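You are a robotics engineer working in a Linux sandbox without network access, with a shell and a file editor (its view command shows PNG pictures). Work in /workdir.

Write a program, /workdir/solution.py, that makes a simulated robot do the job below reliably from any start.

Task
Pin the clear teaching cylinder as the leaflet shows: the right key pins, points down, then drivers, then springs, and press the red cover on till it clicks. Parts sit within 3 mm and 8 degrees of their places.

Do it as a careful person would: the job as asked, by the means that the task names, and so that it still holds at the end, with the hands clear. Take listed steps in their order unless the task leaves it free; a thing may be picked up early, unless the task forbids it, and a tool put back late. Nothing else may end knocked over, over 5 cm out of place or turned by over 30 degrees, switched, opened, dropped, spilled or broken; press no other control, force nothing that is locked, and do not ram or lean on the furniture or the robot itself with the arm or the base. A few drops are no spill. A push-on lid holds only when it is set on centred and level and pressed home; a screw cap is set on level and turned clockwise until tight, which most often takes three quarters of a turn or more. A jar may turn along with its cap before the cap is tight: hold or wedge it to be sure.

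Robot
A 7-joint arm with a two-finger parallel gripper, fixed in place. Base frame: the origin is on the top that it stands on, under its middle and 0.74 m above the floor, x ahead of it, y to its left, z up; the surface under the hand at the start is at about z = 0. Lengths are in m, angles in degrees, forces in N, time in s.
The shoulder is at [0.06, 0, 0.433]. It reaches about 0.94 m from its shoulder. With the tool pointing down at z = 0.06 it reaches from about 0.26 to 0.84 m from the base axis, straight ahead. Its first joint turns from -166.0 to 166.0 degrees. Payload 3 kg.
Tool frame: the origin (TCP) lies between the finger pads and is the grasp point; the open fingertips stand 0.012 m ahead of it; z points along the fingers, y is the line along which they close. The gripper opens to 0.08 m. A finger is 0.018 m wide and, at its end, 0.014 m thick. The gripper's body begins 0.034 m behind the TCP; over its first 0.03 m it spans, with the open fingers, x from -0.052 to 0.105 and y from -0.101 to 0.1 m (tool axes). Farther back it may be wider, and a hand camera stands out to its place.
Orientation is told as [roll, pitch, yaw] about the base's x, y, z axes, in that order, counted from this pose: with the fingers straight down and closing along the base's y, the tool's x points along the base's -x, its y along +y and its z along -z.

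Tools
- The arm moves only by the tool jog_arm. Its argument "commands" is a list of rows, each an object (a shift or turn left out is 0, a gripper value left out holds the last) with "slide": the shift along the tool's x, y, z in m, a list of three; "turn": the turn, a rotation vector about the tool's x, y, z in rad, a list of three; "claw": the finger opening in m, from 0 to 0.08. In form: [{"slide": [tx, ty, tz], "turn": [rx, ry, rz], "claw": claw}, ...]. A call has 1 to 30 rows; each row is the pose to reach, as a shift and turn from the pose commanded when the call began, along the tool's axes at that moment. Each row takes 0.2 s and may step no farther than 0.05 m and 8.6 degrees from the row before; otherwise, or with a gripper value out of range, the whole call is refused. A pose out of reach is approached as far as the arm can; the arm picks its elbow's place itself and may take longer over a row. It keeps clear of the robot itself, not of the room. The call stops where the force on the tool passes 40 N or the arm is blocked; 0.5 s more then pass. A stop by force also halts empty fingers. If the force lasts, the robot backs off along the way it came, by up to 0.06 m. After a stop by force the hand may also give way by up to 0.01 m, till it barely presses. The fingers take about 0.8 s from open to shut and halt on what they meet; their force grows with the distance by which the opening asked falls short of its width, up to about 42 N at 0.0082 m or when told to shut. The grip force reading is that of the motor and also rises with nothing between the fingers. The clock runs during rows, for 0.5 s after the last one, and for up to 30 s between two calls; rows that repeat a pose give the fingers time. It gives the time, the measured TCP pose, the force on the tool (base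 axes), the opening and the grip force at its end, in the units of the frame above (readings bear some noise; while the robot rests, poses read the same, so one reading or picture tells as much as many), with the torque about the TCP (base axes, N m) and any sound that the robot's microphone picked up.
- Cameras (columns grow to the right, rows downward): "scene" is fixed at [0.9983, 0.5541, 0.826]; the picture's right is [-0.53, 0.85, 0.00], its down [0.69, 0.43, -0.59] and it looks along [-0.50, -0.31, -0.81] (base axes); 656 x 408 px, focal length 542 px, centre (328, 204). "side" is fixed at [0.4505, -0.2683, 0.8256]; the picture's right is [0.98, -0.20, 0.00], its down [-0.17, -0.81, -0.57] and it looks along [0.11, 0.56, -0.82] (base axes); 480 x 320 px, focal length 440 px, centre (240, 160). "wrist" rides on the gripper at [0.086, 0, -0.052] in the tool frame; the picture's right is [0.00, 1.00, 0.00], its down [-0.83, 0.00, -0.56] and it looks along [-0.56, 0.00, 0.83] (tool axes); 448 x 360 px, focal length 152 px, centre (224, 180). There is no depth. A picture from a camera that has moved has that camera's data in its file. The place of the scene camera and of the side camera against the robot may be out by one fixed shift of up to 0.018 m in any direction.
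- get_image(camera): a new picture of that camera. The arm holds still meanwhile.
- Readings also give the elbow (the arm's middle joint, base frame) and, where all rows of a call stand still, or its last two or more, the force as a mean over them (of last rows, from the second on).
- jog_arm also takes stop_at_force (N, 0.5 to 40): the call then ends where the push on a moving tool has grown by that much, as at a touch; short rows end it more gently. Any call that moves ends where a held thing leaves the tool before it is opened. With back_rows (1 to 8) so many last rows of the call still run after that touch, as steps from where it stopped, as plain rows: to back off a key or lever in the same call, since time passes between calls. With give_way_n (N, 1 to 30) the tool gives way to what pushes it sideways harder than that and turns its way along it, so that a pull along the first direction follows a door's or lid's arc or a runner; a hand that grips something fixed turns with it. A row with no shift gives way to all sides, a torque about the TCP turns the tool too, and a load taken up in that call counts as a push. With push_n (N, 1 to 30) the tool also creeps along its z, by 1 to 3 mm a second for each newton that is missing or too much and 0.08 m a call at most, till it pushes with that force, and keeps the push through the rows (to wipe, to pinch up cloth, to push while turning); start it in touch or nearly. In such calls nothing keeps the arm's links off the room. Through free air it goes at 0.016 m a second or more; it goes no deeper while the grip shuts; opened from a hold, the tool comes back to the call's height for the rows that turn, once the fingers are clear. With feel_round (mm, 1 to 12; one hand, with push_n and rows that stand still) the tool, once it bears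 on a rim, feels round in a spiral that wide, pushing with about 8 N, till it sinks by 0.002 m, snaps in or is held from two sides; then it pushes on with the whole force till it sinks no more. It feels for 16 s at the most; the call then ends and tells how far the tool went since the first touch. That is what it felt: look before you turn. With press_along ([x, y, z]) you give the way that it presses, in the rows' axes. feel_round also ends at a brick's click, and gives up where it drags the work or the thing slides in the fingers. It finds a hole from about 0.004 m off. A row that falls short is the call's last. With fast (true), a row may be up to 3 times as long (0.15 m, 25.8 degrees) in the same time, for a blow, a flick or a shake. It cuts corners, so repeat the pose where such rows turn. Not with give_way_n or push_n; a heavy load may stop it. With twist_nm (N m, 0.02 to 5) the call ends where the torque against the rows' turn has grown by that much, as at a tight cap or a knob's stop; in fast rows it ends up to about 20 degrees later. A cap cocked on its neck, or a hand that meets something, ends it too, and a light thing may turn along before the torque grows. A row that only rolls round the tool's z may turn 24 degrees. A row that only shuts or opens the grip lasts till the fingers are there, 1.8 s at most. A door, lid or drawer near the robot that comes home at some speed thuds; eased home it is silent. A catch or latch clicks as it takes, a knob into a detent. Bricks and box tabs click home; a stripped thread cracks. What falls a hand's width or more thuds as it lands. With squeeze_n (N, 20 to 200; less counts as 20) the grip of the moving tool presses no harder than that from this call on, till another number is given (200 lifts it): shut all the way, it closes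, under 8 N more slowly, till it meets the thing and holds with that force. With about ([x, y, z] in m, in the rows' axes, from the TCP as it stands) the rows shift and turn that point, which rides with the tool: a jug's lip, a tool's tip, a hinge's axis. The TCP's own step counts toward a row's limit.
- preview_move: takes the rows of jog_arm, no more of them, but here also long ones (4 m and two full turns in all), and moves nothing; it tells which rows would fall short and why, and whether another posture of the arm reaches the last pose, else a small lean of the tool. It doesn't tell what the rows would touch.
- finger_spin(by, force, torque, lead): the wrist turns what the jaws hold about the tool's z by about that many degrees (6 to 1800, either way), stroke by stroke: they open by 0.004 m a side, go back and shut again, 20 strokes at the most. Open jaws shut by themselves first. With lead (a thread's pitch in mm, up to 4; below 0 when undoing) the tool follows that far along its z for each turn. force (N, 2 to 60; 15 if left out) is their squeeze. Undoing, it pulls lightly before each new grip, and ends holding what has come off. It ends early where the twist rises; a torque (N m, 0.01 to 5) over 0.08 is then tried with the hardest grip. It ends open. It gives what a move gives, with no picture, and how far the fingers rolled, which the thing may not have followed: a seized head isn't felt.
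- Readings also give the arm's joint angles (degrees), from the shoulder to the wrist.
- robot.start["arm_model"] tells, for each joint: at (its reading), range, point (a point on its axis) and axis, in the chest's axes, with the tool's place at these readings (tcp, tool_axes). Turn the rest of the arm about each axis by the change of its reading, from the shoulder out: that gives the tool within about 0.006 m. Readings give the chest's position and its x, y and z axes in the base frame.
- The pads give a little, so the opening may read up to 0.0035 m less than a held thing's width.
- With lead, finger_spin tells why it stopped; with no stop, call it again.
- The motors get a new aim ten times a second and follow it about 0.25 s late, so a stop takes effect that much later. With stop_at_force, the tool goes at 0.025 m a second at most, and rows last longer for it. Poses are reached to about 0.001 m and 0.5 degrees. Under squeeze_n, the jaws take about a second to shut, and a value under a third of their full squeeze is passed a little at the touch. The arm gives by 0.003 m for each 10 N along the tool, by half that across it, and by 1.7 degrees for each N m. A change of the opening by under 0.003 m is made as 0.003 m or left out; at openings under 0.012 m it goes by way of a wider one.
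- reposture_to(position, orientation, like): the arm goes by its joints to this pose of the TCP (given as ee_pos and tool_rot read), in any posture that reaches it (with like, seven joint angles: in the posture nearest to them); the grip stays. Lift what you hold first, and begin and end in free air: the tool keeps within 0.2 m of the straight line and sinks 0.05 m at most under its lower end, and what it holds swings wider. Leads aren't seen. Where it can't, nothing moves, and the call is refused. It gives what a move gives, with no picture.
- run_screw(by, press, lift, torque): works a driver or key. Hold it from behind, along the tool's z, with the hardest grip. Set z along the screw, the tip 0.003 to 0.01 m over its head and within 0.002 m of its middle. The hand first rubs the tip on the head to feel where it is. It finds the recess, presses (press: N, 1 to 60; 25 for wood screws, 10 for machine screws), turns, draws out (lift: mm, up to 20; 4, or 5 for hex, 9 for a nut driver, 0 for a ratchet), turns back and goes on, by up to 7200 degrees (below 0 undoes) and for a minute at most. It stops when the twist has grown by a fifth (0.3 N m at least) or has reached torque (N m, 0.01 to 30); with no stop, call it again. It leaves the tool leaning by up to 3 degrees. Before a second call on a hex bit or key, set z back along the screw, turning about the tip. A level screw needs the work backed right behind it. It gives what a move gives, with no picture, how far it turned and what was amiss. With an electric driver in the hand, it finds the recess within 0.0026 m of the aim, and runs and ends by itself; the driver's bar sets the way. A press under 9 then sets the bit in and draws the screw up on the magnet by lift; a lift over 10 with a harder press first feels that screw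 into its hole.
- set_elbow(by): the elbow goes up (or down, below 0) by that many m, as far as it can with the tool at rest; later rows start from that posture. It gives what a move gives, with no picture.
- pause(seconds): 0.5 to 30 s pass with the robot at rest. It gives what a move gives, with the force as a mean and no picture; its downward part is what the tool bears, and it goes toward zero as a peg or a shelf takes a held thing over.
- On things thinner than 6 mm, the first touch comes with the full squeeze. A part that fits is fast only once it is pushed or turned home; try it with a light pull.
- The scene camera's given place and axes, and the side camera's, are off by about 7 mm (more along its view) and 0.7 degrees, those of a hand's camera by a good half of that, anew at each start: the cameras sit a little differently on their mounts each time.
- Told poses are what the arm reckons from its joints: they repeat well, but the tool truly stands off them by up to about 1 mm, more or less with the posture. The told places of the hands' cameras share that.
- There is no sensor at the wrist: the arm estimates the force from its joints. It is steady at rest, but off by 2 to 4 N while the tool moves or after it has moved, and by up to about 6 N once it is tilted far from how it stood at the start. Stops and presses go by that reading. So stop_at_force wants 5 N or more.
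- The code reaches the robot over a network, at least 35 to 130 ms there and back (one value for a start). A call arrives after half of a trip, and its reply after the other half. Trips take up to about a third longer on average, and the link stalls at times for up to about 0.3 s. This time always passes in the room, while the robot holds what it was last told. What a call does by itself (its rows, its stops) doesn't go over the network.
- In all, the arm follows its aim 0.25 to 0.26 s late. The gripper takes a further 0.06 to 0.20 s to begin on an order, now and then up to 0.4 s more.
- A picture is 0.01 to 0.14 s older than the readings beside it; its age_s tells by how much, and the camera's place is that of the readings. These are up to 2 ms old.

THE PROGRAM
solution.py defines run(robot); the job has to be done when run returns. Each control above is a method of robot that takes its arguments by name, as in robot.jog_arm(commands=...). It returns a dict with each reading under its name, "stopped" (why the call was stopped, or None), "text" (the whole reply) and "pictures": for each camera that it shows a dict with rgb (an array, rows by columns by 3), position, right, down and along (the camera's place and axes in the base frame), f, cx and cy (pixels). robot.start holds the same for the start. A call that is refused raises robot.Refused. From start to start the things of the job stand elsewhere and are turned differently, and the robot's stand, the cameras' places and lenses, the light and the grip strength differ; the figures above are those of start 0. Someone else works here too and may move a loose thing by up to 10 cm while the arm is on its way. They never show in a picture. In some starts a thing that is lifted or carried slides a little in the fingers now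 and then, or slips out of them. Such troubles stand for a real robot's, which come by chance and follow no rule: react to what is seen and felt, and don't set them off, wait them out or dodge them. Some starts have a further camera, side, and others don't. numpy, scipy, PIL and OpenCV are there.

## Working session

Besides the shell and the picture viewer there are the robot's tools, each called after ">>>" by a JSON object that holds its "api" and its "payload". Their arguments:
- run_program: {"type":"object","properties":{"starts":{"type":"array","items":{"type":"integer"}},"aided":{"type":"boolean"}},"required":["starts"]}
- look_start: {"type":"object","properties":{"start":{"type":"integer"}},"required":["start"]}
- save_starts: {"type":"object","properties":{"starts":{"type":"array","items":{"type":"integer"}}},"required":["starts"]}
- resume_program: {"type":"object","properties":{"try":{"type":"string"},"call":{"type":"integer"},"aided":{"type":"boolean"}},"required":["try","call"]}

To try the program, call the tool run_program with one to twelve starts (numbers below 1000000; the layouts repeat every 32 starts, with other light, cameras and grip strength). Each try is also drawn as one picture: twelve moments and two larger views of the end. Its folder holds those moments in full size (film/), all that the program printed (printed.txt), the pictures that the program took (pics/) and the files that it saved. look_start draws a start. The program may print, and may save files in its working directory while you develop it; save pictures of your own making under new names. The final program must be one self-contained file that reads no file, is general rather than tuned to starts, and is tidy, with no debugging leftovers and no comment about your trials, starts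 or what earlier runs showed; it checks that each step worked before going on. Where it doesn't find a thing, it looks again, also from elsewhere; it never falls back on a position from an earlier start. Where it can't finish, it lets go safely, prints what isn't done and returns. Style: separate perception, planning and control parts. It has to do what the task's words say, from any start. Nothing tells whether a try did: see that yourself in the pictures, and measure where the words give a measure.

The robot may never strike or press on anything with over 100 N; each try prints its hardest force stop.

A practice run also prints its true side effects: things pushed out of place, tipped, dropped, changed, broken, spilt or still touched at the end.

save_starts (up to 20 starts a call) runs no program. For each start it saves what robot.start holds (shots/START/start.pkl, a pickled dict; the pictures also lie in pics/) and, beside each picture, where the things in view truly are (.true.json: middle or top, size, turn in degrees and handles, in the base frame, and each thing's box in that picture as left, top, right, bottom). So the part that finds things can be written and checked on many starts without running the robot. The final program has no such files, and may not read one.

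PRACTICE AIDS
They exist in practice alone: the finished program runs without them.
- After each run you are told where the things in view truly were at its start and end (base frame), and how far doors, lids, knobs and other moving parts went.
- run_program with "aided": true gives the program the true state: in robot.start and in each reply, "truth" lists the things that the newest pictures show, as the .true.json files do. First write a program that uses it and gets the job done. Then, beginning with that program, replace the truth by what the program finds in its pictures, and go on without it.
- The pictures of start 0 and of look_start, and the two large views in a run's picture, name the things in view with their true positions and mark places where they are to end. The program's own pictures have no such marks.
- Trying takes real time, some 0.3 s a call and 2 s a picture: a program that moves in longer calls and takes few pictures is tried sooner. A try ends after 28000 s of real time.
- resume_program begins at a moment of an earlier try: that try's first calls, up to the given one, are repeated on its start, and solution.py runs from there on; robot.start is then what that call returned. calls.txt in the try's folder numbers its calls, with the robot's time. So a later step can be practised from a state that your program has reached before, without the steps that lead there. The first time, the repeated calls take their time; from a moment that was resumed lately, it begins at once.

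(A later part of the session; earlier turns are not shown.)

```bash
cd /workdir && cat src/d_fix.py src/e_cover.py; ./build.sh clean; grep -nE "truth|open\(|pickle|print\(|TODO|debug|trial|start [0-9]|layout" solution.py; wc solution.py; awk 'length>120' solution.py | wc -l
```

```text
# ---- The leaflet, the tray and the strips -------------------------------------

def on_leaflet(flat_points):
    """From (across, up from the middle) on the sheet to the leaflet's frame."""
    rise = flat_points[:, 1] + LEAFLET_SIZE[1] / 2
    return np.stack([flat_points[:, 0], rise * np.sin(LEAFLET_LEAN), rise * np.cos(LEAFLET_LEAN)], 1)


def find_leaflet(views, centre):
    """The place of the leaflet's lower edge: a pale sheet that faces the work."""
    rim, normals = rectangle_rim(LEAFLET_SIZE, 0.02, 0.02)
    papers = [cv2.morphologyEx(v.rgb[..., :2].mean(2), cv2.MORPH_CLOSE, np.ones((3, 3))) for v in views]

    def scores(places, band):
        cos, sin = np.cos(places[:, 2:]), np.sin(places[:, 2:])
        ends = []
        for local in (on_leaflet(rim - band * normals), on_leaflet(rim + band * normals)):
            ends.append(np.stack([places[:, :1] + cos * local[:, 0] - sin * local[:, 1],
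                                  places[:, 1:2] + sin * local[:, 0] + cos * local[:, 1],
                                  local[:, 2] + 0 * cos], -1))
        total = 0.0
        for view, paper in zip(views, papers):
            inside, outside = (view.sample(paper, end) for end in ends)
            contrast = np.clip((inside - outside) / (inside + 1) / 0.2, -1, 1)
            total = total + (contrast * view.sees(ends[0]) * view.sees(ends[1])).mean(1)
        return total

    steps = np.arange(-0.42, 0.421, 0.02)
    places = grid(steps, steps, np.radians(np.arange(0, 360, 6.0)))
    away = np.sum(places[:, :2] * np.c_[-np.sin(places[:, 2]), np.cos(places[:, 2])], 1)
    places = places[(away > 0.07) & (np.hypot(places[:, 0], places[:, 1]) < 0.42)] + [*centre[:2], 0]
    for band, keep in ((0.02, 12), (0.01, 4), (0.005, 1)):
        score = np.concatenate([scores(chunk, band) for chunk in np.array_split(places, len(places) // 5000 + 1)])
        best = places[np.argsort(-score)[:keep]]
        near = np.linspace(-band, band, 7)
        places = (best[:, None] + grid(near, near, near * 4)).reshape(-1, 3)
    return Flat(*best[0])


def leaflet_corners(place, margin=0.0):
    """The sheet's corners, with a margin on all sides but the lower."""
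    signs = np.array([(-1, -1), (1, -1), (1, 1), (-1, 1)])
    return place.at(on_leaflet(signs * (LEAFLET_SIZE / 2 + margin) + [0, margin]))


def mosaic(views, chart, z):
    """The views' weighted median on a level plane, in which all that stands on it fades."""
    points = chart.points(z)
    colours = np.array([view.sample(view.rgb, points) for view in views])
    weights = np.array([view.sees(points) * unit(points - view.origin)[..., 2] ** 4 for view in views])
    order = np.argsort(colours.mean(3), 0)
    shares = np.cumsum(np.take_along_axis(weights, order, 0), 0)
    middle = np.take_along_axis(order, (shares < shares[-1] / 2).sum(0)[None], 0)
    seen = shares[-1] > 1e-3
    return np.take_along_axis(colours, middle[..., None], 0)[0] * seen[..., None], seen


def find_boards(chart, contrast, size, count):
    """(score, place) of the rectangles in which a chart is higher than on each of their sides."""
    rim, normals = rectangle_rim(size, 0.004, 0.006)
    sides = [(normals == normal).all(1) for normal in np.unique(normals, axis=0)]
    smooth = blur(contrast, 0.7)

    def score_at(yaw):
        steps = [chart.mean_over(smooth, (rim - 0.004 * normals)[side], yaw)
                 - chart.mean_over(smooth, (rim + 0.004 * normals)[side], yaw) for side in sides]
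        return np.prod(np.maximum(steps, 0), 0) ** 0.25

    def blurriness(x):
        inside, outside = (chart.read(smooth, Flat(x[0], x[1], 10 * x[2]).at(rim + band * normals))
                           for band in (-0.002, 0.002))
        return -np.mean(inside - outside)

    boards = []
    for score, place in chart.best_places(score_at, np.radians(np.arange(0, 180, 3.0)), count, 0.07):
        start = np.array([place.x, place.y, place.yaw / 10])
        x = minimize(blurriness, start, method="Nelder-Mead",
                     options={"initial_simplex": start + 0.002 * np.eye(4, 3), "xatol": 1e-4}).x
        boards.append((score, Flat(x[0], x[1], 10 * x[2])))
    return boards


def find_holders(views, bench):
    """The places of the dark tray and of the pale strips.  Known places give way only to plain sight."""
    def updated(known, found):
        places = [place for score, place in found if score > (0.45 if known else 0.3)]
        return places if len(places) >= len(known) else known

    cylinder = bench.cylinder
    chart = Chart([cylinder.x, cylinder.y], 0.42, 0.003)
    rgb, seen = mosaic(views, chart, BOARD_Z)
    grey = rgb.mean(2) + 5
    tone = np.log(grey / np.median(grey[seen])) * seen
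    off_plate = (np.abs(cylinder.local(chart.points(0))[..., :2] - [PLATE_X, 0]) > PLATE_SIZE / 2).any(2)
    trays = find_boards(chart, np.clip(-tone / 0.3, -0.3, 1) * off_plate, TRAY_SIZE, 1)
    strips = find_boards(chart, np.clip(tone / 0.4, -1, 1), STRIP_SIZE, 2)
    return updated(bench.trays, trays), updated(bench.strips, strips)


# ---- The cover ----------------------------------------------------------------

# By about how much the cover may be off a guess: along its axes, then about them.
ANYHOW = np.array([0.010, 0.010, 0.005, 0.15, 0.05, 0.10])


def leeway_against(cover, normal, slide, spin):
    """The same for a cover that bears on a flat face, on which it may only slide and spin."""
    bearing = np.abs(normal @ cover.axes).round()
    return np.r_[slide * (1 - 0.9 * bearing), spin * (0.1 + 0.9 * bearing)]


def redness(rgb, full):
    """From 0 for the picture's usual colour to 1 where red stands out by the share `full`."""
    share = (rgb[..., 0] - rgb[..., 1]) / (rgb[..., 0] + rgb[..., 1] + 10)
    return np.clip((share - np.median(share[rgb[..., 0] > 0])) / full, 0, 1)


def search_cover(views, centre, half, floor=0.0):
    """Roughly, the cover in a patch, lying flat or on its side at about a height; None if it isn't there."""
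    chart, found = Chart(centre, half, 0.003), []
    for roll, size in ((0.0, COVER_SIZE), (-np.pi / 2, COVER_SIZE[[0, 2, 1]])):
        red = redness(mosaic(views, chart, floor + size[2])[0], 0.25)
        score, place = find_boards(chart, red, size[:2], 1)[0]
        found.append((score, rolled(Solid(place.at((floor + size[2] / 2) * UP), place.axes), roll)))
    score, cover = max(found, key=lambda pair: pair[0])
    return cover if score > 0.3 else None


def fit_cover(views, guess, leeway):
    """The cover near a guess; None if it isn't there."""
    coarse = [100 * redness(view.rgb, 0.14) for view in views]
    fine = [view.rgb[..., 0] - view.rgb[..., 1:].mean(2) for view in views]
    stages = (coarse, 14, 4.0), (coarse, 6, 1.5), (fine, 2, 0.6), (fine, 1.5, 0.3)
    cover, misses = fit_outline(views, stages, guess, COVER_CORNERS, leeway)
    return cover if (misses < 0.8).mean() > 0.7 else None


def fit_on_table(views, guess):
    """The cover on the bare table: as guessed, or else rolled on to its next side."""
    covers = (fit_cover(views, cover, leeway_against(cover, UP, 0.010, 0.10))
              for cover in (guess, settled(rolled(guess, np.pi / 2))))
    return next(filter(None, covers), None)


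def locate_cover(views, bench, centre, half):
    """The cover in a patch, on the table or on a board; None if it isn't there."""
    cover = search_cover(views, centre, half)
    if cover is None:
        return None
    footprint = cover.flat.at(grid(np.linspace(-0.06, 0.06, 5), [-0.016, 0.016], [0]))
    if any(place.covers(point, size) for point in footprint for place, size in bench.boards):
        cover = search_cover(views, cover.centre, 0.1, BOARD_Z) or cover
    return fit_on_table(nearest_views(views, cover.centre, 3), cover) or cover


def fit_in_hand(view, guess, pose):
    """The held cover, as it may have slid or tipped in the fingers."""
    return (fit_cover([view], guess, leeway_against(guess, pose.axes[:, 1], 0.003, 0.04))
            or fit_cover([view], guess, ANYHOW))


def hollowness(view, cover, side):
    """How much one of the cover's broad faces darkens or brightens just inside its rim."""
    rim, normals = rectangle_rim(COVER_SIZE, 0.003, 0.008)
    face = side * COVER_SIZE[2] / 2 * UP
    wall, inside = (cover.at(face + rim - share * COVER_WALL * normals) for share in (0.6, 1.5))
    steps = np.log((view.sample(view.rgb, wall)[:, 0] + 5) / (view.sample(view.rgb, inside)[:, 0] + 5))
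    return np.median(np.r_[np.abs(steps[view.sees(wall) & view.sees(inside)]), 0.0])


def refit_cover(view, guess):
    """The cover where it has been put down or has fallen, with its closed face told from its hollow."""
    is_on_table = guess.centre[2] < extent(guess, UP) / 2 + 0.002
    cover = (is_on_table and fit_on_table([view], guess)) or fit_cover([view], guess, ANYHOW)
    if cover is None or stands_on_end(cover):
        return cover
    facing = unit(view.origin - cover.centre) @ cover.axes[:, 2]
    if abs(facing) > 0.4 and (hollowness(view, cover, np.sign(facing)) > 0.12) == (facing > 0):
        return rolled(cover, np.pi)
    return cover


2292:        print("Done: the key pins, drivers and springs are in, and the cover has clicked.")
2295:        print(f"Stopped: {reason}. Not done: {', '.join(left)}.")
  2297  12917 112206 solution.py
0
```

```bash
cd /workdir && cp solution.py final_a.py && rm -rf src_048 && cp -r src src_048
```

```text
(no output)
```

>>> {"api": "run_program", "payload": {"starts": [22,23,24,25,26,27,28,29,30,31]}}

```text
start 22: the program ran to its end; ended at 877 s after 509 calls; force stops 0; side effects: none; picture: runs/048_start22/film.png
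truly, at the start (base frame, m): green key pin middle [0.319, 0.478, 0.018], turned -137.0 degrees; brass driver pin middle [0.493, 0.638, 0.015], turned -133.0 degrees; pin spring middle [0.23, 0.497, 0.012], turned -41.0 degrees; red key pin middle [0.383, 0.538, 0.015], turned -137.0 degrees; brass driver pin middle [0.523, 0.609, 0.015], turned -133.0 degrees; pin spring middle [0.221, 0.394, 0.016], turned -135.0 degrees; purple key pin middle [0.333, 0.56, 0.021], turned -137.0 degrees; brass driver pin middle [0.554, 0.58, 0.015], turned -133.0 degrees; pin spring middle [0.268, 0.402, 0.012], turned -135.0 degrees; yellow key pin middle [0.351, 0.508, 0.017], turned -137.0 degrees; brass driver pin middle [0.585, 0.552, 0.015], turned -133.0 degrees; pin spring middle [0.386, 0.276, 0.012], turned 162.0 degrees; blue key pin middle [0.342, 0.661, 0.016], turned -90.0 degrees; brass driver pin middle [0.553, 0.416, 0.011], turned -46.0 degrees; pin spring middle [0.366, 0.196, 0.012], turned -136.0 degrees; red spring cover middle [0.103, 0.326, 0.008], turned 66.0 degrees
truly, at the end (base frame, m): green key pin middle [0.428, 0.449, 0.067], turned -144.0 degrees; brass driver pin middle [0.398, 0.419, 0.092], turned -87.0 degrees; pin spring middle [0.427, 0.449, 0.115], turned 28.0 degrees; red key pin middle [0.412, 0.434, 0.07], turned -147.0 degrees; brass driver pin middle [0.369, 0.389, 0.092], turned -24.0 degrees; purple key pin middle [0.398, 0.419, 0.064], turned -101.0 degrees; brass driver pin middle [0.383, 0.404, 0.092], turned -75.0 degrees; yellow key pin middle [0.383, 0.404, 0.069], turned -145.0 degrees; brass driver pin middle [0.412, 0.434, 0.092], turned -79.0 degrees; pin spring middle [0.384, 0.404, 0.115], turned 162.0 degrees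; blue key pin middle [0.368, 0.389, 0.066], turned -57.0 degrees; brass driver pin middle [0.428, 0.449, 0.092], turned -46.0 degrees; pin spring middle [0.412, 0.434, 0.115], turned 143.0 degrees; red spring cover middle [0.398, 0.419, 0.128], turned 46.0 degrees; teaching cylinder middle [0.413, 0.434, 0.064], turned -134.0 degrees; pink key pin middle [0.301, 0.529, 0.023], turned -137.0 degrees
Done: the key pins, drivers and springs are in, and the cover has clicked.

start 23: the program ran to its end; ended at 875 s after 485 calls; force stops 0; side effects: none; picture: runs/048_start23/film.png
truly, at the start (base frame, m): green key pin middle [0.67, 0.255, 0.018], turned 40.0 degrees; brass driver pin middle [0.436, 0.166, 0.015], turned 67.0 degrees; pin spring middle [0.808, 0.276, 0.012], turned -156.0 degrees; red key pin middle [0.603, 0.198, 0.015], turned 40.0 degrees; brass driver pin middle [0.397, 0.183, 0.015], turned 67.0 degrees; pin spring middle [0.733, 0.349, 0.016], turned 45.0 degrees; purple key pin middle [0.652, 0.174, 0.021], turned 40.0 degrees; brass driver pin middle [0.359, 0.199, 0.015], turned 67.0 degrees; pin spring middle [0.704, 0.378, 0.016], turned 45.0 degrees; yellow key pin middle [0.637, 0.227, 0.017], turned 40.0 degrees; brass driver pin middle [0.32, 0.216, 0.015], turned 67.0 degrees; pin spring middle [0.674, 0.408, 0.016], turned 45.0 degrees; blue key pin middle [0.482, 0.074, 0.016], turned -157.0 degrees; brass driver pin middle [0.281, 0.233, 0.015], turned 67.0 degrees; pin spring middle [0.567, 0.485, 0.012], turned -90.0 degrees; red spring cover middle [0.741, 0.471, 0.008], turned 109.0 degrees
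truly, at the end (base frame, m): green key pin middle [0.522, 0.289, 0.067], turned 71.0 degrees; brass driver pin middle [0.581, 0.348, 0.092], turned -14.0 degrees; pin spring middle [0.522, 0.288, 0.115], turned 137.0 degrees; red key pin middle [0.537, 0.303, 0.07], turned 76.0 degrees; brass driver pin middle [0.567, 0.333, 0.092], turned 142.0 degrees; pin spring middle [0.537, 0.303, 0.115], turned 127.0 degrees; purple key pin middle [0.552, 0.318, 0.064], turned 130.0 degrees; brass driver pin middle [0.536, 0.303, 0.092], turned 145.0 degrees; pin spring middle [0.581, 0.348, 0.115], turned 120.0 degrees; yellow key pin middle [0.566, 0.334, 0.069], turned 79.0 degrees; brass driver pin middle [0.552, 0.318, 0.092], turned 134.0 degrees; pin spring middle [0.567, 0.333, 0.115], turned -30.0 degrees; blue key pin middle [0.581, 0.347, 0.066], turned -62.0 degrees; brass driver pin middle [0.522, 0.289, 0.092], turned 125.0 degrees; pin spring middle [0.552, 0.318, 0.115], turned -14.0 degrees; red spring cover middle [0.552, 0.319, 0.129], turned -135.0 degrees
Done: the key pins, drivers and springs are in, and the cover has clicked.

start 24: the program ran to its end; ended at 963 s after 481 calls; force stops 2, the hardest at 40 N; side effects: none; picture: runs/048_start24/film.png
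truly, at the start (base frame, m): green key pin middle [0.268, 0.531, 0.018], turned 88.0 degrees; brass driver pin middle [0.291, 0.274, 0.015], turned 109.0 degrees; pin spring middle [0.271, 0.683, 0.012], turned -135.0 degrees; red key pin middle [0.265, 0.443, 0.015], turned 88.0 degrees; brass driver pin middle [0.251, 0.261, 0.015], turned 109.0 degrees; pin spring middle [0.263, 0.603, 0.016], turned 81.0 degrees; purple key pin middle [0.386, 0.553, 0.017], turned 2.0 degrees; brass driver pin middle [0.212, 0.247, 0.015], turned 109.0 degrees; pin spring middle [0.222, 0.609, 0.016], turned 81.0 degrees; yellow key pin middle [0.267, 0.487, 0.017], turned 88.0 degrees; brass driver pin middle [0.172, 0.234, 0.015], turned 109.0 degrees; pin spring middle [0.18, 0.615, 0.016], turned 81.0 degrees; blue key pin middle [0.385, 0.399, 0.016], turned -127.0 degrees; brass driver pin middle [0.132, 0.22, 0.015], turned 109.0 degrees; pin spring middle [0.066, 0.483, 0.012], turned 72.0 degrees; red spring cover middle [0.093, 0.701, 0.008], turned 177.0 degrees
truly, at the end (base frame, m): green key pin middle [0.165, 0.421, 0.067], turned 73.0 degrees; brass driver pin middle [0.165, 0.484, 0.092], turned 34.0 degrees; pin spring middle [0.271, 0.683, 0.012], turned -135.0 degrees; red key pin middle [0.165, 0.442, 0.07], turned 95.0 degrees; brass driver pin middle [0.165, 0.442, 0.092], turned -149.0 degrees; pin spring middle [0.263, 0.603, 0.016], turned 81.0 degrees; purple key pin middle [0.165, 0.463, 0.064], turned 105.0 degrees; brass driver pin middle [0.165, 0.421, 0.092], turned 30.0 degrees; pin spring middle [0.222, 0.609, 0.016], turned 81.0 degrees; yellow key pin middle [0.165, 0.484, 0.069], turned 104.0 degrees; brass driver pin middle [0.165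, 0.463, 0.092], turned 103.0 degrees; pin spring middle [0.18, 0.615, 0.016], turned 81.0 degrees; blue key pin middle [0.165, 0.505, 0.066], turned -31.0 degrees; brass driver pin middle [0.132, 0.221, 0.015], turned 109.0 degrees; pin spring middle [0.066, 0.483, 0.012], turned 72.0 degrees; red spring cover middle [0.093, 0.701, 0.008], turned 177.0 degrees
Stopped: no driver could be put into chamber 5. Not done: driver in chamber 5, spring in chamber 1, spring in chamber 2, spring in chamber 3, spring in chamber 4, spring in chamber 5, the cover.

start 25: the program ran to its end; ended at 590 s after 354 calls; force stops 0; side effects: none; picture: runs/048_start25/film.png
truly, at the start (base frame, m): green key pin middle [0.527, 0.3, 0.018], turned 44.0 degrees; brass driver pin middle [0.442, 0.068, 0.015], turned 47.0 degrees; pin spring middle [0.705, 0.316, 0.012], turned 37.0 degrees; red key pin middle [0.463, 0.239, 0.015], turned 44.0 degrees; brass driver pin middle [0.411, 0.097, 0.015], turned 47.0 degrees; pin spring middle [0.638, 0.502, 0.012], turned -172.0 degrees; purple key pin middle [0.619, 0.216, 0.017], turned -82.0 degrees; brass driver pin middle [0.381, 0.126, 0.015], turned 47.0 degrees; pin spring middle [0.592, 0.406, 0.016], turned 48.0 degrees; yellow key pin middle [0.495, 0.27, 0.017], turned 44.0 degrees; brass driver pin middle [0.35, 0.155, 0.015], turned 47.0 degrees; pin spring middle [0.618, 0.457, 0.012], turned -137.0 degrees; blue key pin middle [0.551, 0.144, 0.016], turned -57.0 degrees; brass driver pin middle [0.297, 0.25, 0.011], turned 105.0 degrees; pin spring middle [0.479, 0.48, 0.012], turned 179.0 degrees; red spring cover middle [0.737, 0.455, 0.008], turned -21.0 degrees
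truly, at the end (base frame, m): green key pin middle [0.413, 0.319, 0.067], turned 51.0 degrees; brass driver pin middle [0.428, 0.334, 0.092], turned 145.0 degrees; pin spring middle [0.413, 0.32, 0.115], turned 123.0 degrees; red key pin middle [0.428, 0.334, 0.07], turned 43.0 degrees; brass driver pin middle [0.473, 0.378, 0.092], turned 138.0 degrees; pin spring middle [0.443, 0.349, 0.115], turned -104.0 degrees; purple key pin middle [0.443, 0.349, 0.064], turned 2.0 degrees; brass driver pin middle [0.443, 0.349, 0.092], turned 127.0 degrees; pin spring middle [0.458, 0.363, 0.115], turned 121.0 degrees; yellow key pin middle [0.458, 0.363, 0.069], turned 28.0 degrees; brass driver pin middle [0.458, 0.363, 0.092], turned 123.0 degrees; pin spring middle [0.473, 0.379, 0.115], turned -71.0 degrees; blue key pin middle [0.473, 0.378, 0.066], turned 33.0 degrees; brass driver pin middle [0.413, 0.32, 0.092], turned 72.0 degrees; pin spring middle [0.429, 0.334, 0.115], turned -176.0 degrees; red spring cover middle [0.443, 0.349, 0.129], turned 45.0 degrees
Done: the key pins, drivers and springs are in, and the cover has clicked.

start 26: the program ran to its end; ended at 568 s after 356 calls; force stops 1, the hardest at 40 N; side effects: none; picture: runs/048_start26/film.png
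truly, at the start (base frame, m): green key pin middle [0.579, 0.305, 0.014], turned 124.0 degrees; brass driver pin middle [0.422, -0.02, 0.015], turned 31.0 degrees; pin spring middle [0.661, 0.294, 0.016], turned 45.0 degrees; red key pin middle [0.485, 0.169, 0.015], turned 41.0 degrees; brass driver pin middle [0.4, 0.016, 0.015], turned 31.0 degrees; pin spring middle [0.632, 0.324, 0.016], turned 45.0 degrees; purple key pin middle [0.571, 0.081, 0.017], turned -179.0 degrees; brass driver pin middle [0.379, 0.052, 0.015], turned 31.0 degrees; pin spring middle [0.602, 0.354, 0.016], turned 45.0 degrees; yellow key pin middle [0.518, 0.197, 0.017], turned 41.0 degrees; brass driver pin middle [0.357, 0.088, 0.015], turned 31.0 degrees; pin spring middle [0.547, 0.345, 0.012], turned -114.0 degrees; blue key pin middle [0.525, 0.05, 0.016], turned -3.0 degrees; brass driver pin middle [0.336, 0.124, 0.015], turned 31.0 degrees; pin spring middle [0.364, 0.344, 0.012], turned -6.0 degrees; red spring cover middle [0.631, 0.484, 0.008], turned 132.0 degrees
truly, at the end (base frame, m): green key pin middle [0.416, 0.253, 0.067], turned 129.0 degrees; brass driver pin middle [0.416, 0.253, 0.092], turned -33.0 degrees; red key pin middle [0.431, 0.268, 0.07], turned 57.0 degrees; brass driver pin middle [0.475, 0.313, 0.092], turned -44.0 degrees; purple key pin middle [0.446, 0.283, 0.064], turned -76.0 degrees; brass driver pin middle [0.461, 0.297, 0.092], turned 124.0 degrees; yellow key pin middle [0.461, 0.298, 0.069], turned 29.0 degrees; brass driver pin middle [0.431, 0.268, 0.092], turned 129.0 degrees; blue key pin middle [0.476, 0.312, 0.066], turned 99.0 degrees; brass driver pin middle [0.445, 0.283, 0.092], turned 121.0 degrees; red spring cover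 middle [0.445, 0.283, 0.128], turned 45.0 degrees; teaching cylinder middle [0.431, 0.268, 0.064], turned 45.0 degrees; orange key pin middle [0.451, 0.139, 0.014], turned 41.0 degrees; pink key pin middle [0.567, 0.174, 0.023], turned 41.0 degrees; numbered pin rack middle [0.52, 0.161, 0.006], turned 41.0 degrees; spring rack middle [0.603, 0.353, 0.006], turned 45.0 degrees
Done: the key pins, drivers and springs are in, and the cover has clicked.

start 27: the program ran to its end; ended at 1329 s after 598 calls; force stops 4, the hardest at 40 N; side effects: none; picture: runs/048_start27/film.png
truly, at the start (base frame, m): green key pin middle [0.638, 0.309, 0.018], turned 41.0 degrees; brass driver pin middle [0.465, 0.065, 0.015], turned 28.0 degrees; pin spring middle [0.738, 0.281, 0.012], turned 56.0 degrees; red key pin middle [0.571, 0.252, 0.015], turned 41.0 degrees; brass driver pin middle [0.445, 0.102, 0.015], turned 28.0 degrees; pin spring middle [0.766, 0.431, 0.012], turned -165.0 degrees; purple key pin middle [0.62, 0.228, 0.021], turned 41.0 degrees; brass driver pin middle [0.425, 0.139, 0.015], turned 28.0 degrees; pin spring middle [0.641, 0.381, 0.012], turned 147.0 degrees; yellow key pin middle [0.604, 0.281, 0.017], turned 41.0 degrees; brass driver pin middle [0.406, 0.177, 0.015], turned 28.0 degrees; pin spring middle [0.639, 0.443, 0.016], turned 45.0 degrees; blue key pin middle [0.578, 0.105, 0.016], turned 126.0 degrees; brass driver pin middle [0.386, 0.214, 0.015], turned 28.0 degrees; pin spring middle [0.431, 0.508, 0.012], turned 85.0 degrees; red spring cover middle [0.671, 0.56, 0.008], turned 135.0 degrees
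truly, at the end (base frame, m): green key pin middle [0.485, 0.321, 0.067], turned 59.0 degrees; brass driver pin middle [0.53, 0.365, 0.092], turned 124.0 degrees; pin spring middle [0.5, 0.335, 0.115], turned 139.0 degrees; red key pin middle [0.5, 0.336, 0.07], turned 57.0 degrees; brass driver pin middle [0.545, 0.38, 0.092], turned 124.0 degrees; pin spring middle [0.486, 0.321, 0.115], turned -73.0 degrees; purple key pin middle [0.515, 0.351, 0.064], turned 127.0 degrees; brass driver pin middle [0.485, 0.321, 0.092], turned 108.0 degrees; pin spring middle [0.544, 0.38, 0.115], turned -122.0 degrees; yellow key pin middle [0.53, 0.365, 0.069], turned 52.0 degrees; brass driver pin middle [0.515, 0.351, 0.092], turned 108.0 degrees; pin spring middle [0.515, 0.35, 0.115], turned 104.0 degrees; blue key pin middle [0.544, 0.38, 0.066], turned -138.0 degrees; brass driver pin middle [0.5, 0.335, 0.092], turned 76.0 degrees; pin spring middle [0.53, 0.365, 0.115], turned 93.0 degrees; red spring cover middle [0.515, 0.351, 0.128], turned -135.0 degrees
Done: the key pins, drivers and springs are in, and the cover has clicked.

start 28: the program ran to its end; ended at 680 s after 390 calls; force stops 2, the hardest at 40 N; side effects: none; picture: runs/048_start28/film.png
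truly, at the start (base frame, m): green key pin middle [0.553, 0.246, 0.018], turned 45.0 degrees; brass driver pin middle [0.31, 0.033, 0.015], turned 22.0 degrees; pin spring middle [0.708, 0.242, 0.012], turned -174.0 degrees; red key pin middle [0.49, 0.184, 0.015], turned 45.0 degrees; brass driver pin middle [0.295, 0.072, 0.015], turned 22.0 degrees; pin spring middle [0.68, 0.413, 0.012], turned -164.0 degrees; purple key pin middle [0.541, 0.164, 0.021], turned 45.0 degrees; brass driver pin middle [0.279, 0.111, 0.015], turned 22.0 degrees; pin spring middle [0.601, 0.321, 0.016], turned 38.0 degrees; yellow key pin middle [0.521, 0.215, 0.017], turned 45.0 degrees; brass driver pin middle [0.263, 0.15, 0.015], turned 22.0 degrees; pin spring middle [0.61, 0.404, 0.012], turned -37.0 degrees; blue key pin middle [0.57, 0.111, 0.016], turned -38.0 degrees; brass driver pin middle [0.248, 0.189, 0.015], turned 22.0 degrees; pin spring middle [0.497, 0.435, 0.012], turned -65.0 degrees; red spring cover middle [0.728, 0.51, 0.008], turned 62.0 degrees
truly, at the end (base frame, m): green key pin middle [0.41, 0.253, 0.067], turned 52.0 degrees; pin spring middle [0.425, 0.267, 0.115], turned -79.0 degrees; pin spring middle [0.471, 0.312, 0.115], turned -87.0 degrees; purple key pin middle [0.44, 0.282, 0.064], turned 111.0 degrees; yellow key pin middle [0.455, 0.296, 0.069], turned 44.0 degrees; pin spring middle [0.455, 0.297, 0.115], turned 30.0 degrees; blue key pin middle [0.471, 0.311, 0.066], turned 57.0 degrees; pin spring middle [0.44, 0.282, 0.115], turned 28.0 degrees; red spring cover middle [0.44, 0.282, 0.128], turned 45.0 degrees; teaching cylinder middle [0.426, 0.267, 0.064], turned 44.0 degrees; orange key pin middle [0.459, 0.153, 0.014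], turned 45.0 degrees; pink key pin middle [0.572, 0.194, 0.023], turned 45.0 degrees; numbered pin rack middle [0.526, 0.179, 0.006], turned 45.0 degrees; spring rack middle [0.601, 0.321, 0.006], turned 38.0 degrees; leaflet middle [0.325, 0.524, 0.133], turned 63.0 degrees; driver rack middle [0.279, 0.111, 0.006], turned 22.0 degrees
Done: the key pins, drivers and springs are in, and the cover has clicked.

start 29: the program ran to its end; ended at 2232 s after 988 calls; force stops 1, the hardest at 40 N; side effects: none; picture: runs/048_start29/film.png
truly, at the start (base frame, m): green key pin middle [0.618, -0.321, 0.018], turned 0.0 degrees; brass driver pin middle [0.398, -0.412, 0.015], turned 8.0 degrees; pin spring middle [0.729, -0.439, 0.012], turned 162.0 degrees; red key pin middle [0.53, -0.321, 0.015], turned 0.0 degrees; brass driver pin middle [0.392, -0.37, 0.015], turned 8.0 degrees; pin spring middle [0.711, -0.316, 0.016], turned 2.0 degrees; purple key pin middle [0.609, -0.434, 0.017], turned -24.0 degrees; brass driver pin middle [0.386, -0.329, 0.015], turned 8.0 degrees; pin spring middle [0.665, -0.271, 0.007], turned -103.0 degrees; yellow key pin middle [0.574, -0.321, 0.017], turned 0.0 degrees; brass driver pin middle [0.381, -0.287, 0.015], turned 8.0 degrees; pin spring middle [0.673, -0.25, 0.007], turned -64.0 degrees; blue key pin middle [0.528, -0.427, 0.016], turned 145.0 degrees; brass driver pin middle [0.375, -0.245, 0.015], turned 8.0 degrees; pin spring middle [0.706, -0.19, 0.016], turned 2.0 degrees; red spring cover middle [0.817, -0.26, 0.008], turned 74.0 degrees
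truly, at the end (base frame, m): green key pin middle [0.52, -0.214, 0.067], turned 13.0 degrees; brass driver pin middle [0.52, -0.214, 0.092], turned -50.0 degrees; pin spring middle [0.521, -0.213, 0.115], turned 78.0 degrees; red key pin middle [0.542, -0.214, 0.07], turned 24.0 degrees; brass driver pin middle [0.583, -0.214, 0.092], turned 100.0 degrees; pin spring middle [0.542, -0.213, 0.115], turned 93.0 degrees; purple key pin middle [0.562, -0.214, 0.064], turned -107.0 degrees; brass driver pin middle [0.541, -0.213, 0.092], turned 98.0 degrees; pin spring middle [0.583, -0.214, 0.115], turned 58.0 degrees; yellow key pin middle [0.584, -0.214, 0.069], turned 1.0 degrees; brass driver pin middle [0.562, -0.214, 0.092], turned 96.0 degrees; pin spring middle [0.604, -0.214, 0.115], turned -66.0 degrees; blue key pin middle [0.604, -0.214, 0.066], turned 73.0 degrees; brass driver pin middle [0.604, -0.214, 0.092], turned -84.0 degrees; pin spring middle [0.562, -0.213, 0.115], turned 43.0 degrees; red spring cover middle [0.562, -0.214, 0.128], turned 0.0 degrees
Done: the key pins, drivers and springs are in, and the cover has clicked.

start 30: the program ran to its end; ended at 672 s after 401 calls; force stops 0; side effects: none; picture: runs/048_start30/film.png
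truly, at the start (base frame, m): green key pin middle [0.581, 0.288, 0.018], turned 45.0 degrees; brass driver pin middle [0.399, 0.091, 0.015], turned 31.0 degrees; pin spring middle [0.723, 0.269, 0.012], turned -38.0 degrees; red key pin middle [0.52, 0.225, 0.015], turned 45.0 degrees; brass driver pin middle [0.378, 0.128, 0.015], turned 31.0 degrees; pin spring middle [0.659, 0.356, 0.016], turned 44.0 degrees; purple key pin middle [0.638, 0.18, 0.017], turned -139.0 degrees; brass driver pin middle [0.357, 0.164, 0.015], turned 31.0 degrees; pin spring middle [0.623, 0.336, 0.012], turned -66.0 degrees; yellow key pin middle [0.551, 0.257, 0.017], turned 45.0 degrees; brass driver pin middle [0.335, 0.2, 0.015], turned 31.0 degrees; pin spring middle [0.601, 0.417, 0.016], turned 44.0 degrees; blue key pin middle [0.478, 0.072, 0.016], turned 168.0 degrees; brass driver pin middle [0.266, 0.272, 0.011], turned -69.0 degrees; pin spring middle [0.572, 0.447, 0.016], turned 44.0 degrees; red spring cover middle [0.744, 0.381, 0.008], turned 132.0 degrees
truly, at the end (base frame, m): green key pin middle [0.449, 0.288, 0.067], turned 45.0 degrees; brass driver pin middle [0.464, 0.303, 0.092], turned 120.0 degrees; pin spring middle [0.51, 0.347, 0.115], turned 44.0 degrees; red key pin middle [0.465, 0.303, 0.07], turned 40.0 degrees; brass driver pin middle [0.51, 0.347, 0.092], turned 128.0 degrees; pin spring middle [0.479, 0.318, 0.115], turned 119.0 degrees; purple key pin middle [0.48, 0.318, 0.064], turned -47.0 degrees; brass driver pin middle [0.48, 0.318, 0.092], turned 73.0 degrees; pin spring middle [0.465, 0.303, 0.115], turned 30.0 degrees; yellow key pin middle [0.495, 0.332, 0.069], turned 27.0 degrees; brass driver pin middle [0.494, 0.332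, 0.092], turned 102.0 degrees; pin spring middle [0.449, 0.289, 0.115], turned -35.0 degrees; blue key pin middle [0.51, 0.347, 0.066], turned -100.0 degrees; brass driver pin middle [0.45, 0.288, 0.092], turned -13.0 degrees; pin spring middle [0.494, 0.332, 0.115], turned 81.0 degrees; red spring cover middle [0.48, 0.318, 0.128], turned 45.0 degrees
Done: the key pins, drivers and springs are in, and the cover has clicked.

start 31: the program ran to its end; ended at 547 s after 354 calls; force stops 2, the hardest at 40 N; side effects: none; picture: runs/048_start31/film.png
truly, at the start (base frame, m): green key pin middle [0.547, 0.24, 0.018], turned 46.0 degrees; brass driver pin middle [0.384, -0.003, 0.015], turned 29.0 degrees; pin spring middle [0.646, 0.381, 0.012], turned -129.0 degrees; red key pin middle [0.486, 0.176, 0.015], turned 46.0 degrees; brass driver pin middle [0.363, 0.034, 0.015], turned 29.0 degrees; pin spring middle [0.609, 0.26, 0.007], turned 131.0 degrees; purple key pin middle [0.537, 0.158, 0.021], turned 46.0 degrees; brass driver pin middle [0.343, 0.07, 0.015], turned 29.0 degrees; pin spring middle [0.555, 0.316, 0.007], turned 128.0 degrees; yellow key pin middle [0.516, 0.208, 0.017], turned 46.0 degrees; brass driver pin middle [0.323, 0.107, 0.015], turned 29.0 degrees; pin spring middle [0.568, 0.373, 0.016], turned 45.0 degrees; blue key pin middle [0.534, 0.076, 0.016], turned -94.0 degrees; brass driver pin middle [0.288, 0.241, 0.011], turned -147.0 degrees; pin spring middle [0.4, 0.413, 0.012], turned -40.0 degrees; red spring cover middle [0.618, 0.472, 0.008], turned 94.0 degrees
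truly, at the end (base frame, m): green key pin middle [0.416, 0.254, 0.067], turned 46.0 degrees; brass driver pin middle [0.46, 0.298, 0.092], turned -47.0 degrees; pin spring middle [0.475, 0.313, 0.115], turned -56.0 degrees; red key pin middle [0.43, 0.268, 0.07], turned 47.0 degrees; brass driver pin middle [0.475, 0.313, 0.092], turned -50.0 degrees; pin spring middle [0.415, 0.253, 0.115], turned -58.0 degrees; purple key pin middle [0.445, 0.284, 0.064], turned 101.0 degrees; brass driver pin middle [0.43, 0.268, 0.092], turned -40.0 degrees; pin spring middle [0.43, 0.268, 0.115], turned -57.0 degrees; yellow key pin middle [0.46, 0.298, 0.069], turned 46.0 degrees; brass driver pin middle [0.445, 0.284, 0.092], turned 134.0 degrees; pin spring middle [0.445, 0.284, 0.115], turned -41.0 degrees; blue key pin middle [0.475, 0.313, 0.066], turned 8.0 degrees; brass driver pin middle [0.415, 0.254, 0.092], turned 145.0 degrees; pin spring middle [0.46, 0.298, 0.115], turned -63.0 degrees; red spring cover middle [0.445, 0.283, 0.128], turned 45.0 degrees
Done: the key pins, drivers and springs are in, and the cover has clicked.
```

View /workdir/runs/048_start24/film.png

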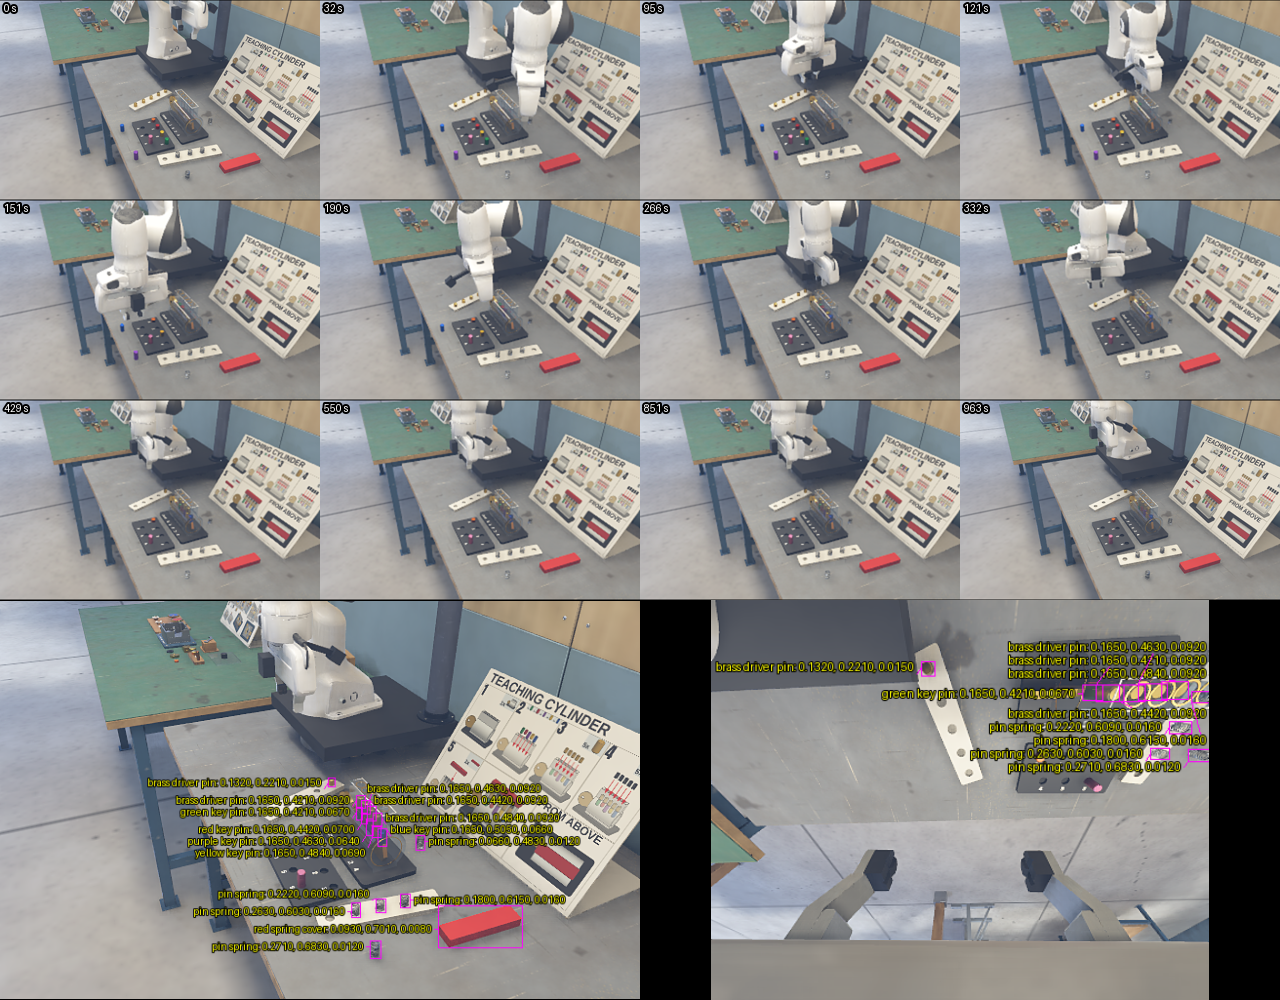

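```bash
cd /workdir; ls runs/048_start26 runs/048_start26/film; ls runs/048_start26/pics | tail -8; ls runs/048_start26/pics | wc -l; tail -5 runs/048_start24/calls.txt; cat runs/048_start26/pics/$(ls runs/048_start26/pics | grep json | tail -1) | head -c 900
```

```text
runs/048_start26:
calls.txt
film
film.png
pics
printed.txt
solution.py

runs/048_start26/film:
00_0s.png
01_31s.png
02_55s.png
03_99s.png
04_126s.png
05_160s.png
06_198s.png
07_251s.png
08_316s.png
09_373s.png
10_463s.png
11_568s.png
376_wrist.json
376_wrist.png
381_wrist.json
381_wrist.png
386_wrist.json
386_wrist.png
395_wrist.json
395_wrist.png
166
477 938.5 s reposture_to
478 940.9 s jog_arm
479 940.9 s get_image
480 961.6 s jog_arm
481 962.8 s jog_arm
{"position": [0.3832, 0.2208, 0.253], "right": [-0.7061, 0.7081, -0.003], "down": [0.5824, 0.583, 0.5664], "along": [0.4028, 0.3982, -0.8241], "f": 152.4, "cx": 224.0, "cy": 180.0, "age_s": 0.038}
```

```bash
cd /workdir; ls; ls runs | tail -20; cmp solution.py final_a.py && echo same; wc -l src/*
```

```text
__pycache__
bench117.py
body.py
body_a1.py
body_a2.py
body_c.py
body_d.py
body_n.py
body_r.py
body_s.py
body_t.py
body_u.py
body_v.py
build.sh
data.py
dev.py
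devlog.py
devtrace.py
e1.py
e2.py
ed.py
final_a.py
geo.py
kin.py
lib0.py
mont.py
pics
rep.py
runs
sh.py
shots
solution.py
src
src_024
src_043
src_048
start0
t1.py
t10.py
t100.py
t101.py
t102.py
t103.py
t104.py
t105.py
t106.py
t107.py
t108.py
t109.py
t11.py
t110.py
t12.py
t13.py
t2.py
t20.py
t21.py
t22.py
t23.py
t24.py
t25.py
t26.py
t27.py
t28.py
t29.py
t3.py
t30.py
t31.py
t32.py
t33.py
t34.py
t35.py
t36.py
t37.py
t38.py
t39.py
t4.py
t40.py
t41.py
t42.py
t43.py
t44.py
t45.py
t46.py
t47.py
t48.py
t49.py
t5.py
t50.py
t51.py
t52.py
t53.py
t54.py
t55.py
t56.py
t57.py
t58.py
t59.py
t6.py
t60.py
t61.py
t62.py
t63.py
t64.py
t65.py
t66.py
t67.py
t68.py
t69.py
t7.py
t70.py
t71.py
t72.py
t73.py
t74.py
t75.py
t76.py
t77.py
t78.py
t79.py
t8.py
t80.py
t81.py
t82.py
t83.py
t84.py
t85.py
t86.py
t87.py
t88.py
t89.py
t9.py
t90.py
t91.py
t92.py
t93.py
t94.py
t95.py
t96.py
t97.py
t98.py
t99.py
t_cal.py
t_cal2.py
tab.py
tw.py
up.py
v
045_start117
046_start117
047_start131
047_start132
047_start133
047_start137
047_start139
047_start141
047_start144
047_start149
048_start22
048_start23
048_start24
048_start25
048_start26
048_start27
048_start28
048_start29
048_start30
048_start31
same
   288 src/a_head.py
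   267 src/b_view.py
   117 src/c_cyl.py
    99 src/d_fix.py
    83 src/e_cover.py
   238 src/f_parts.py
   239 src/m_plan.py
   384 src/n_plan.py
   106 src/p_arm.py
   476 src/q_job.py
  2297 total
```

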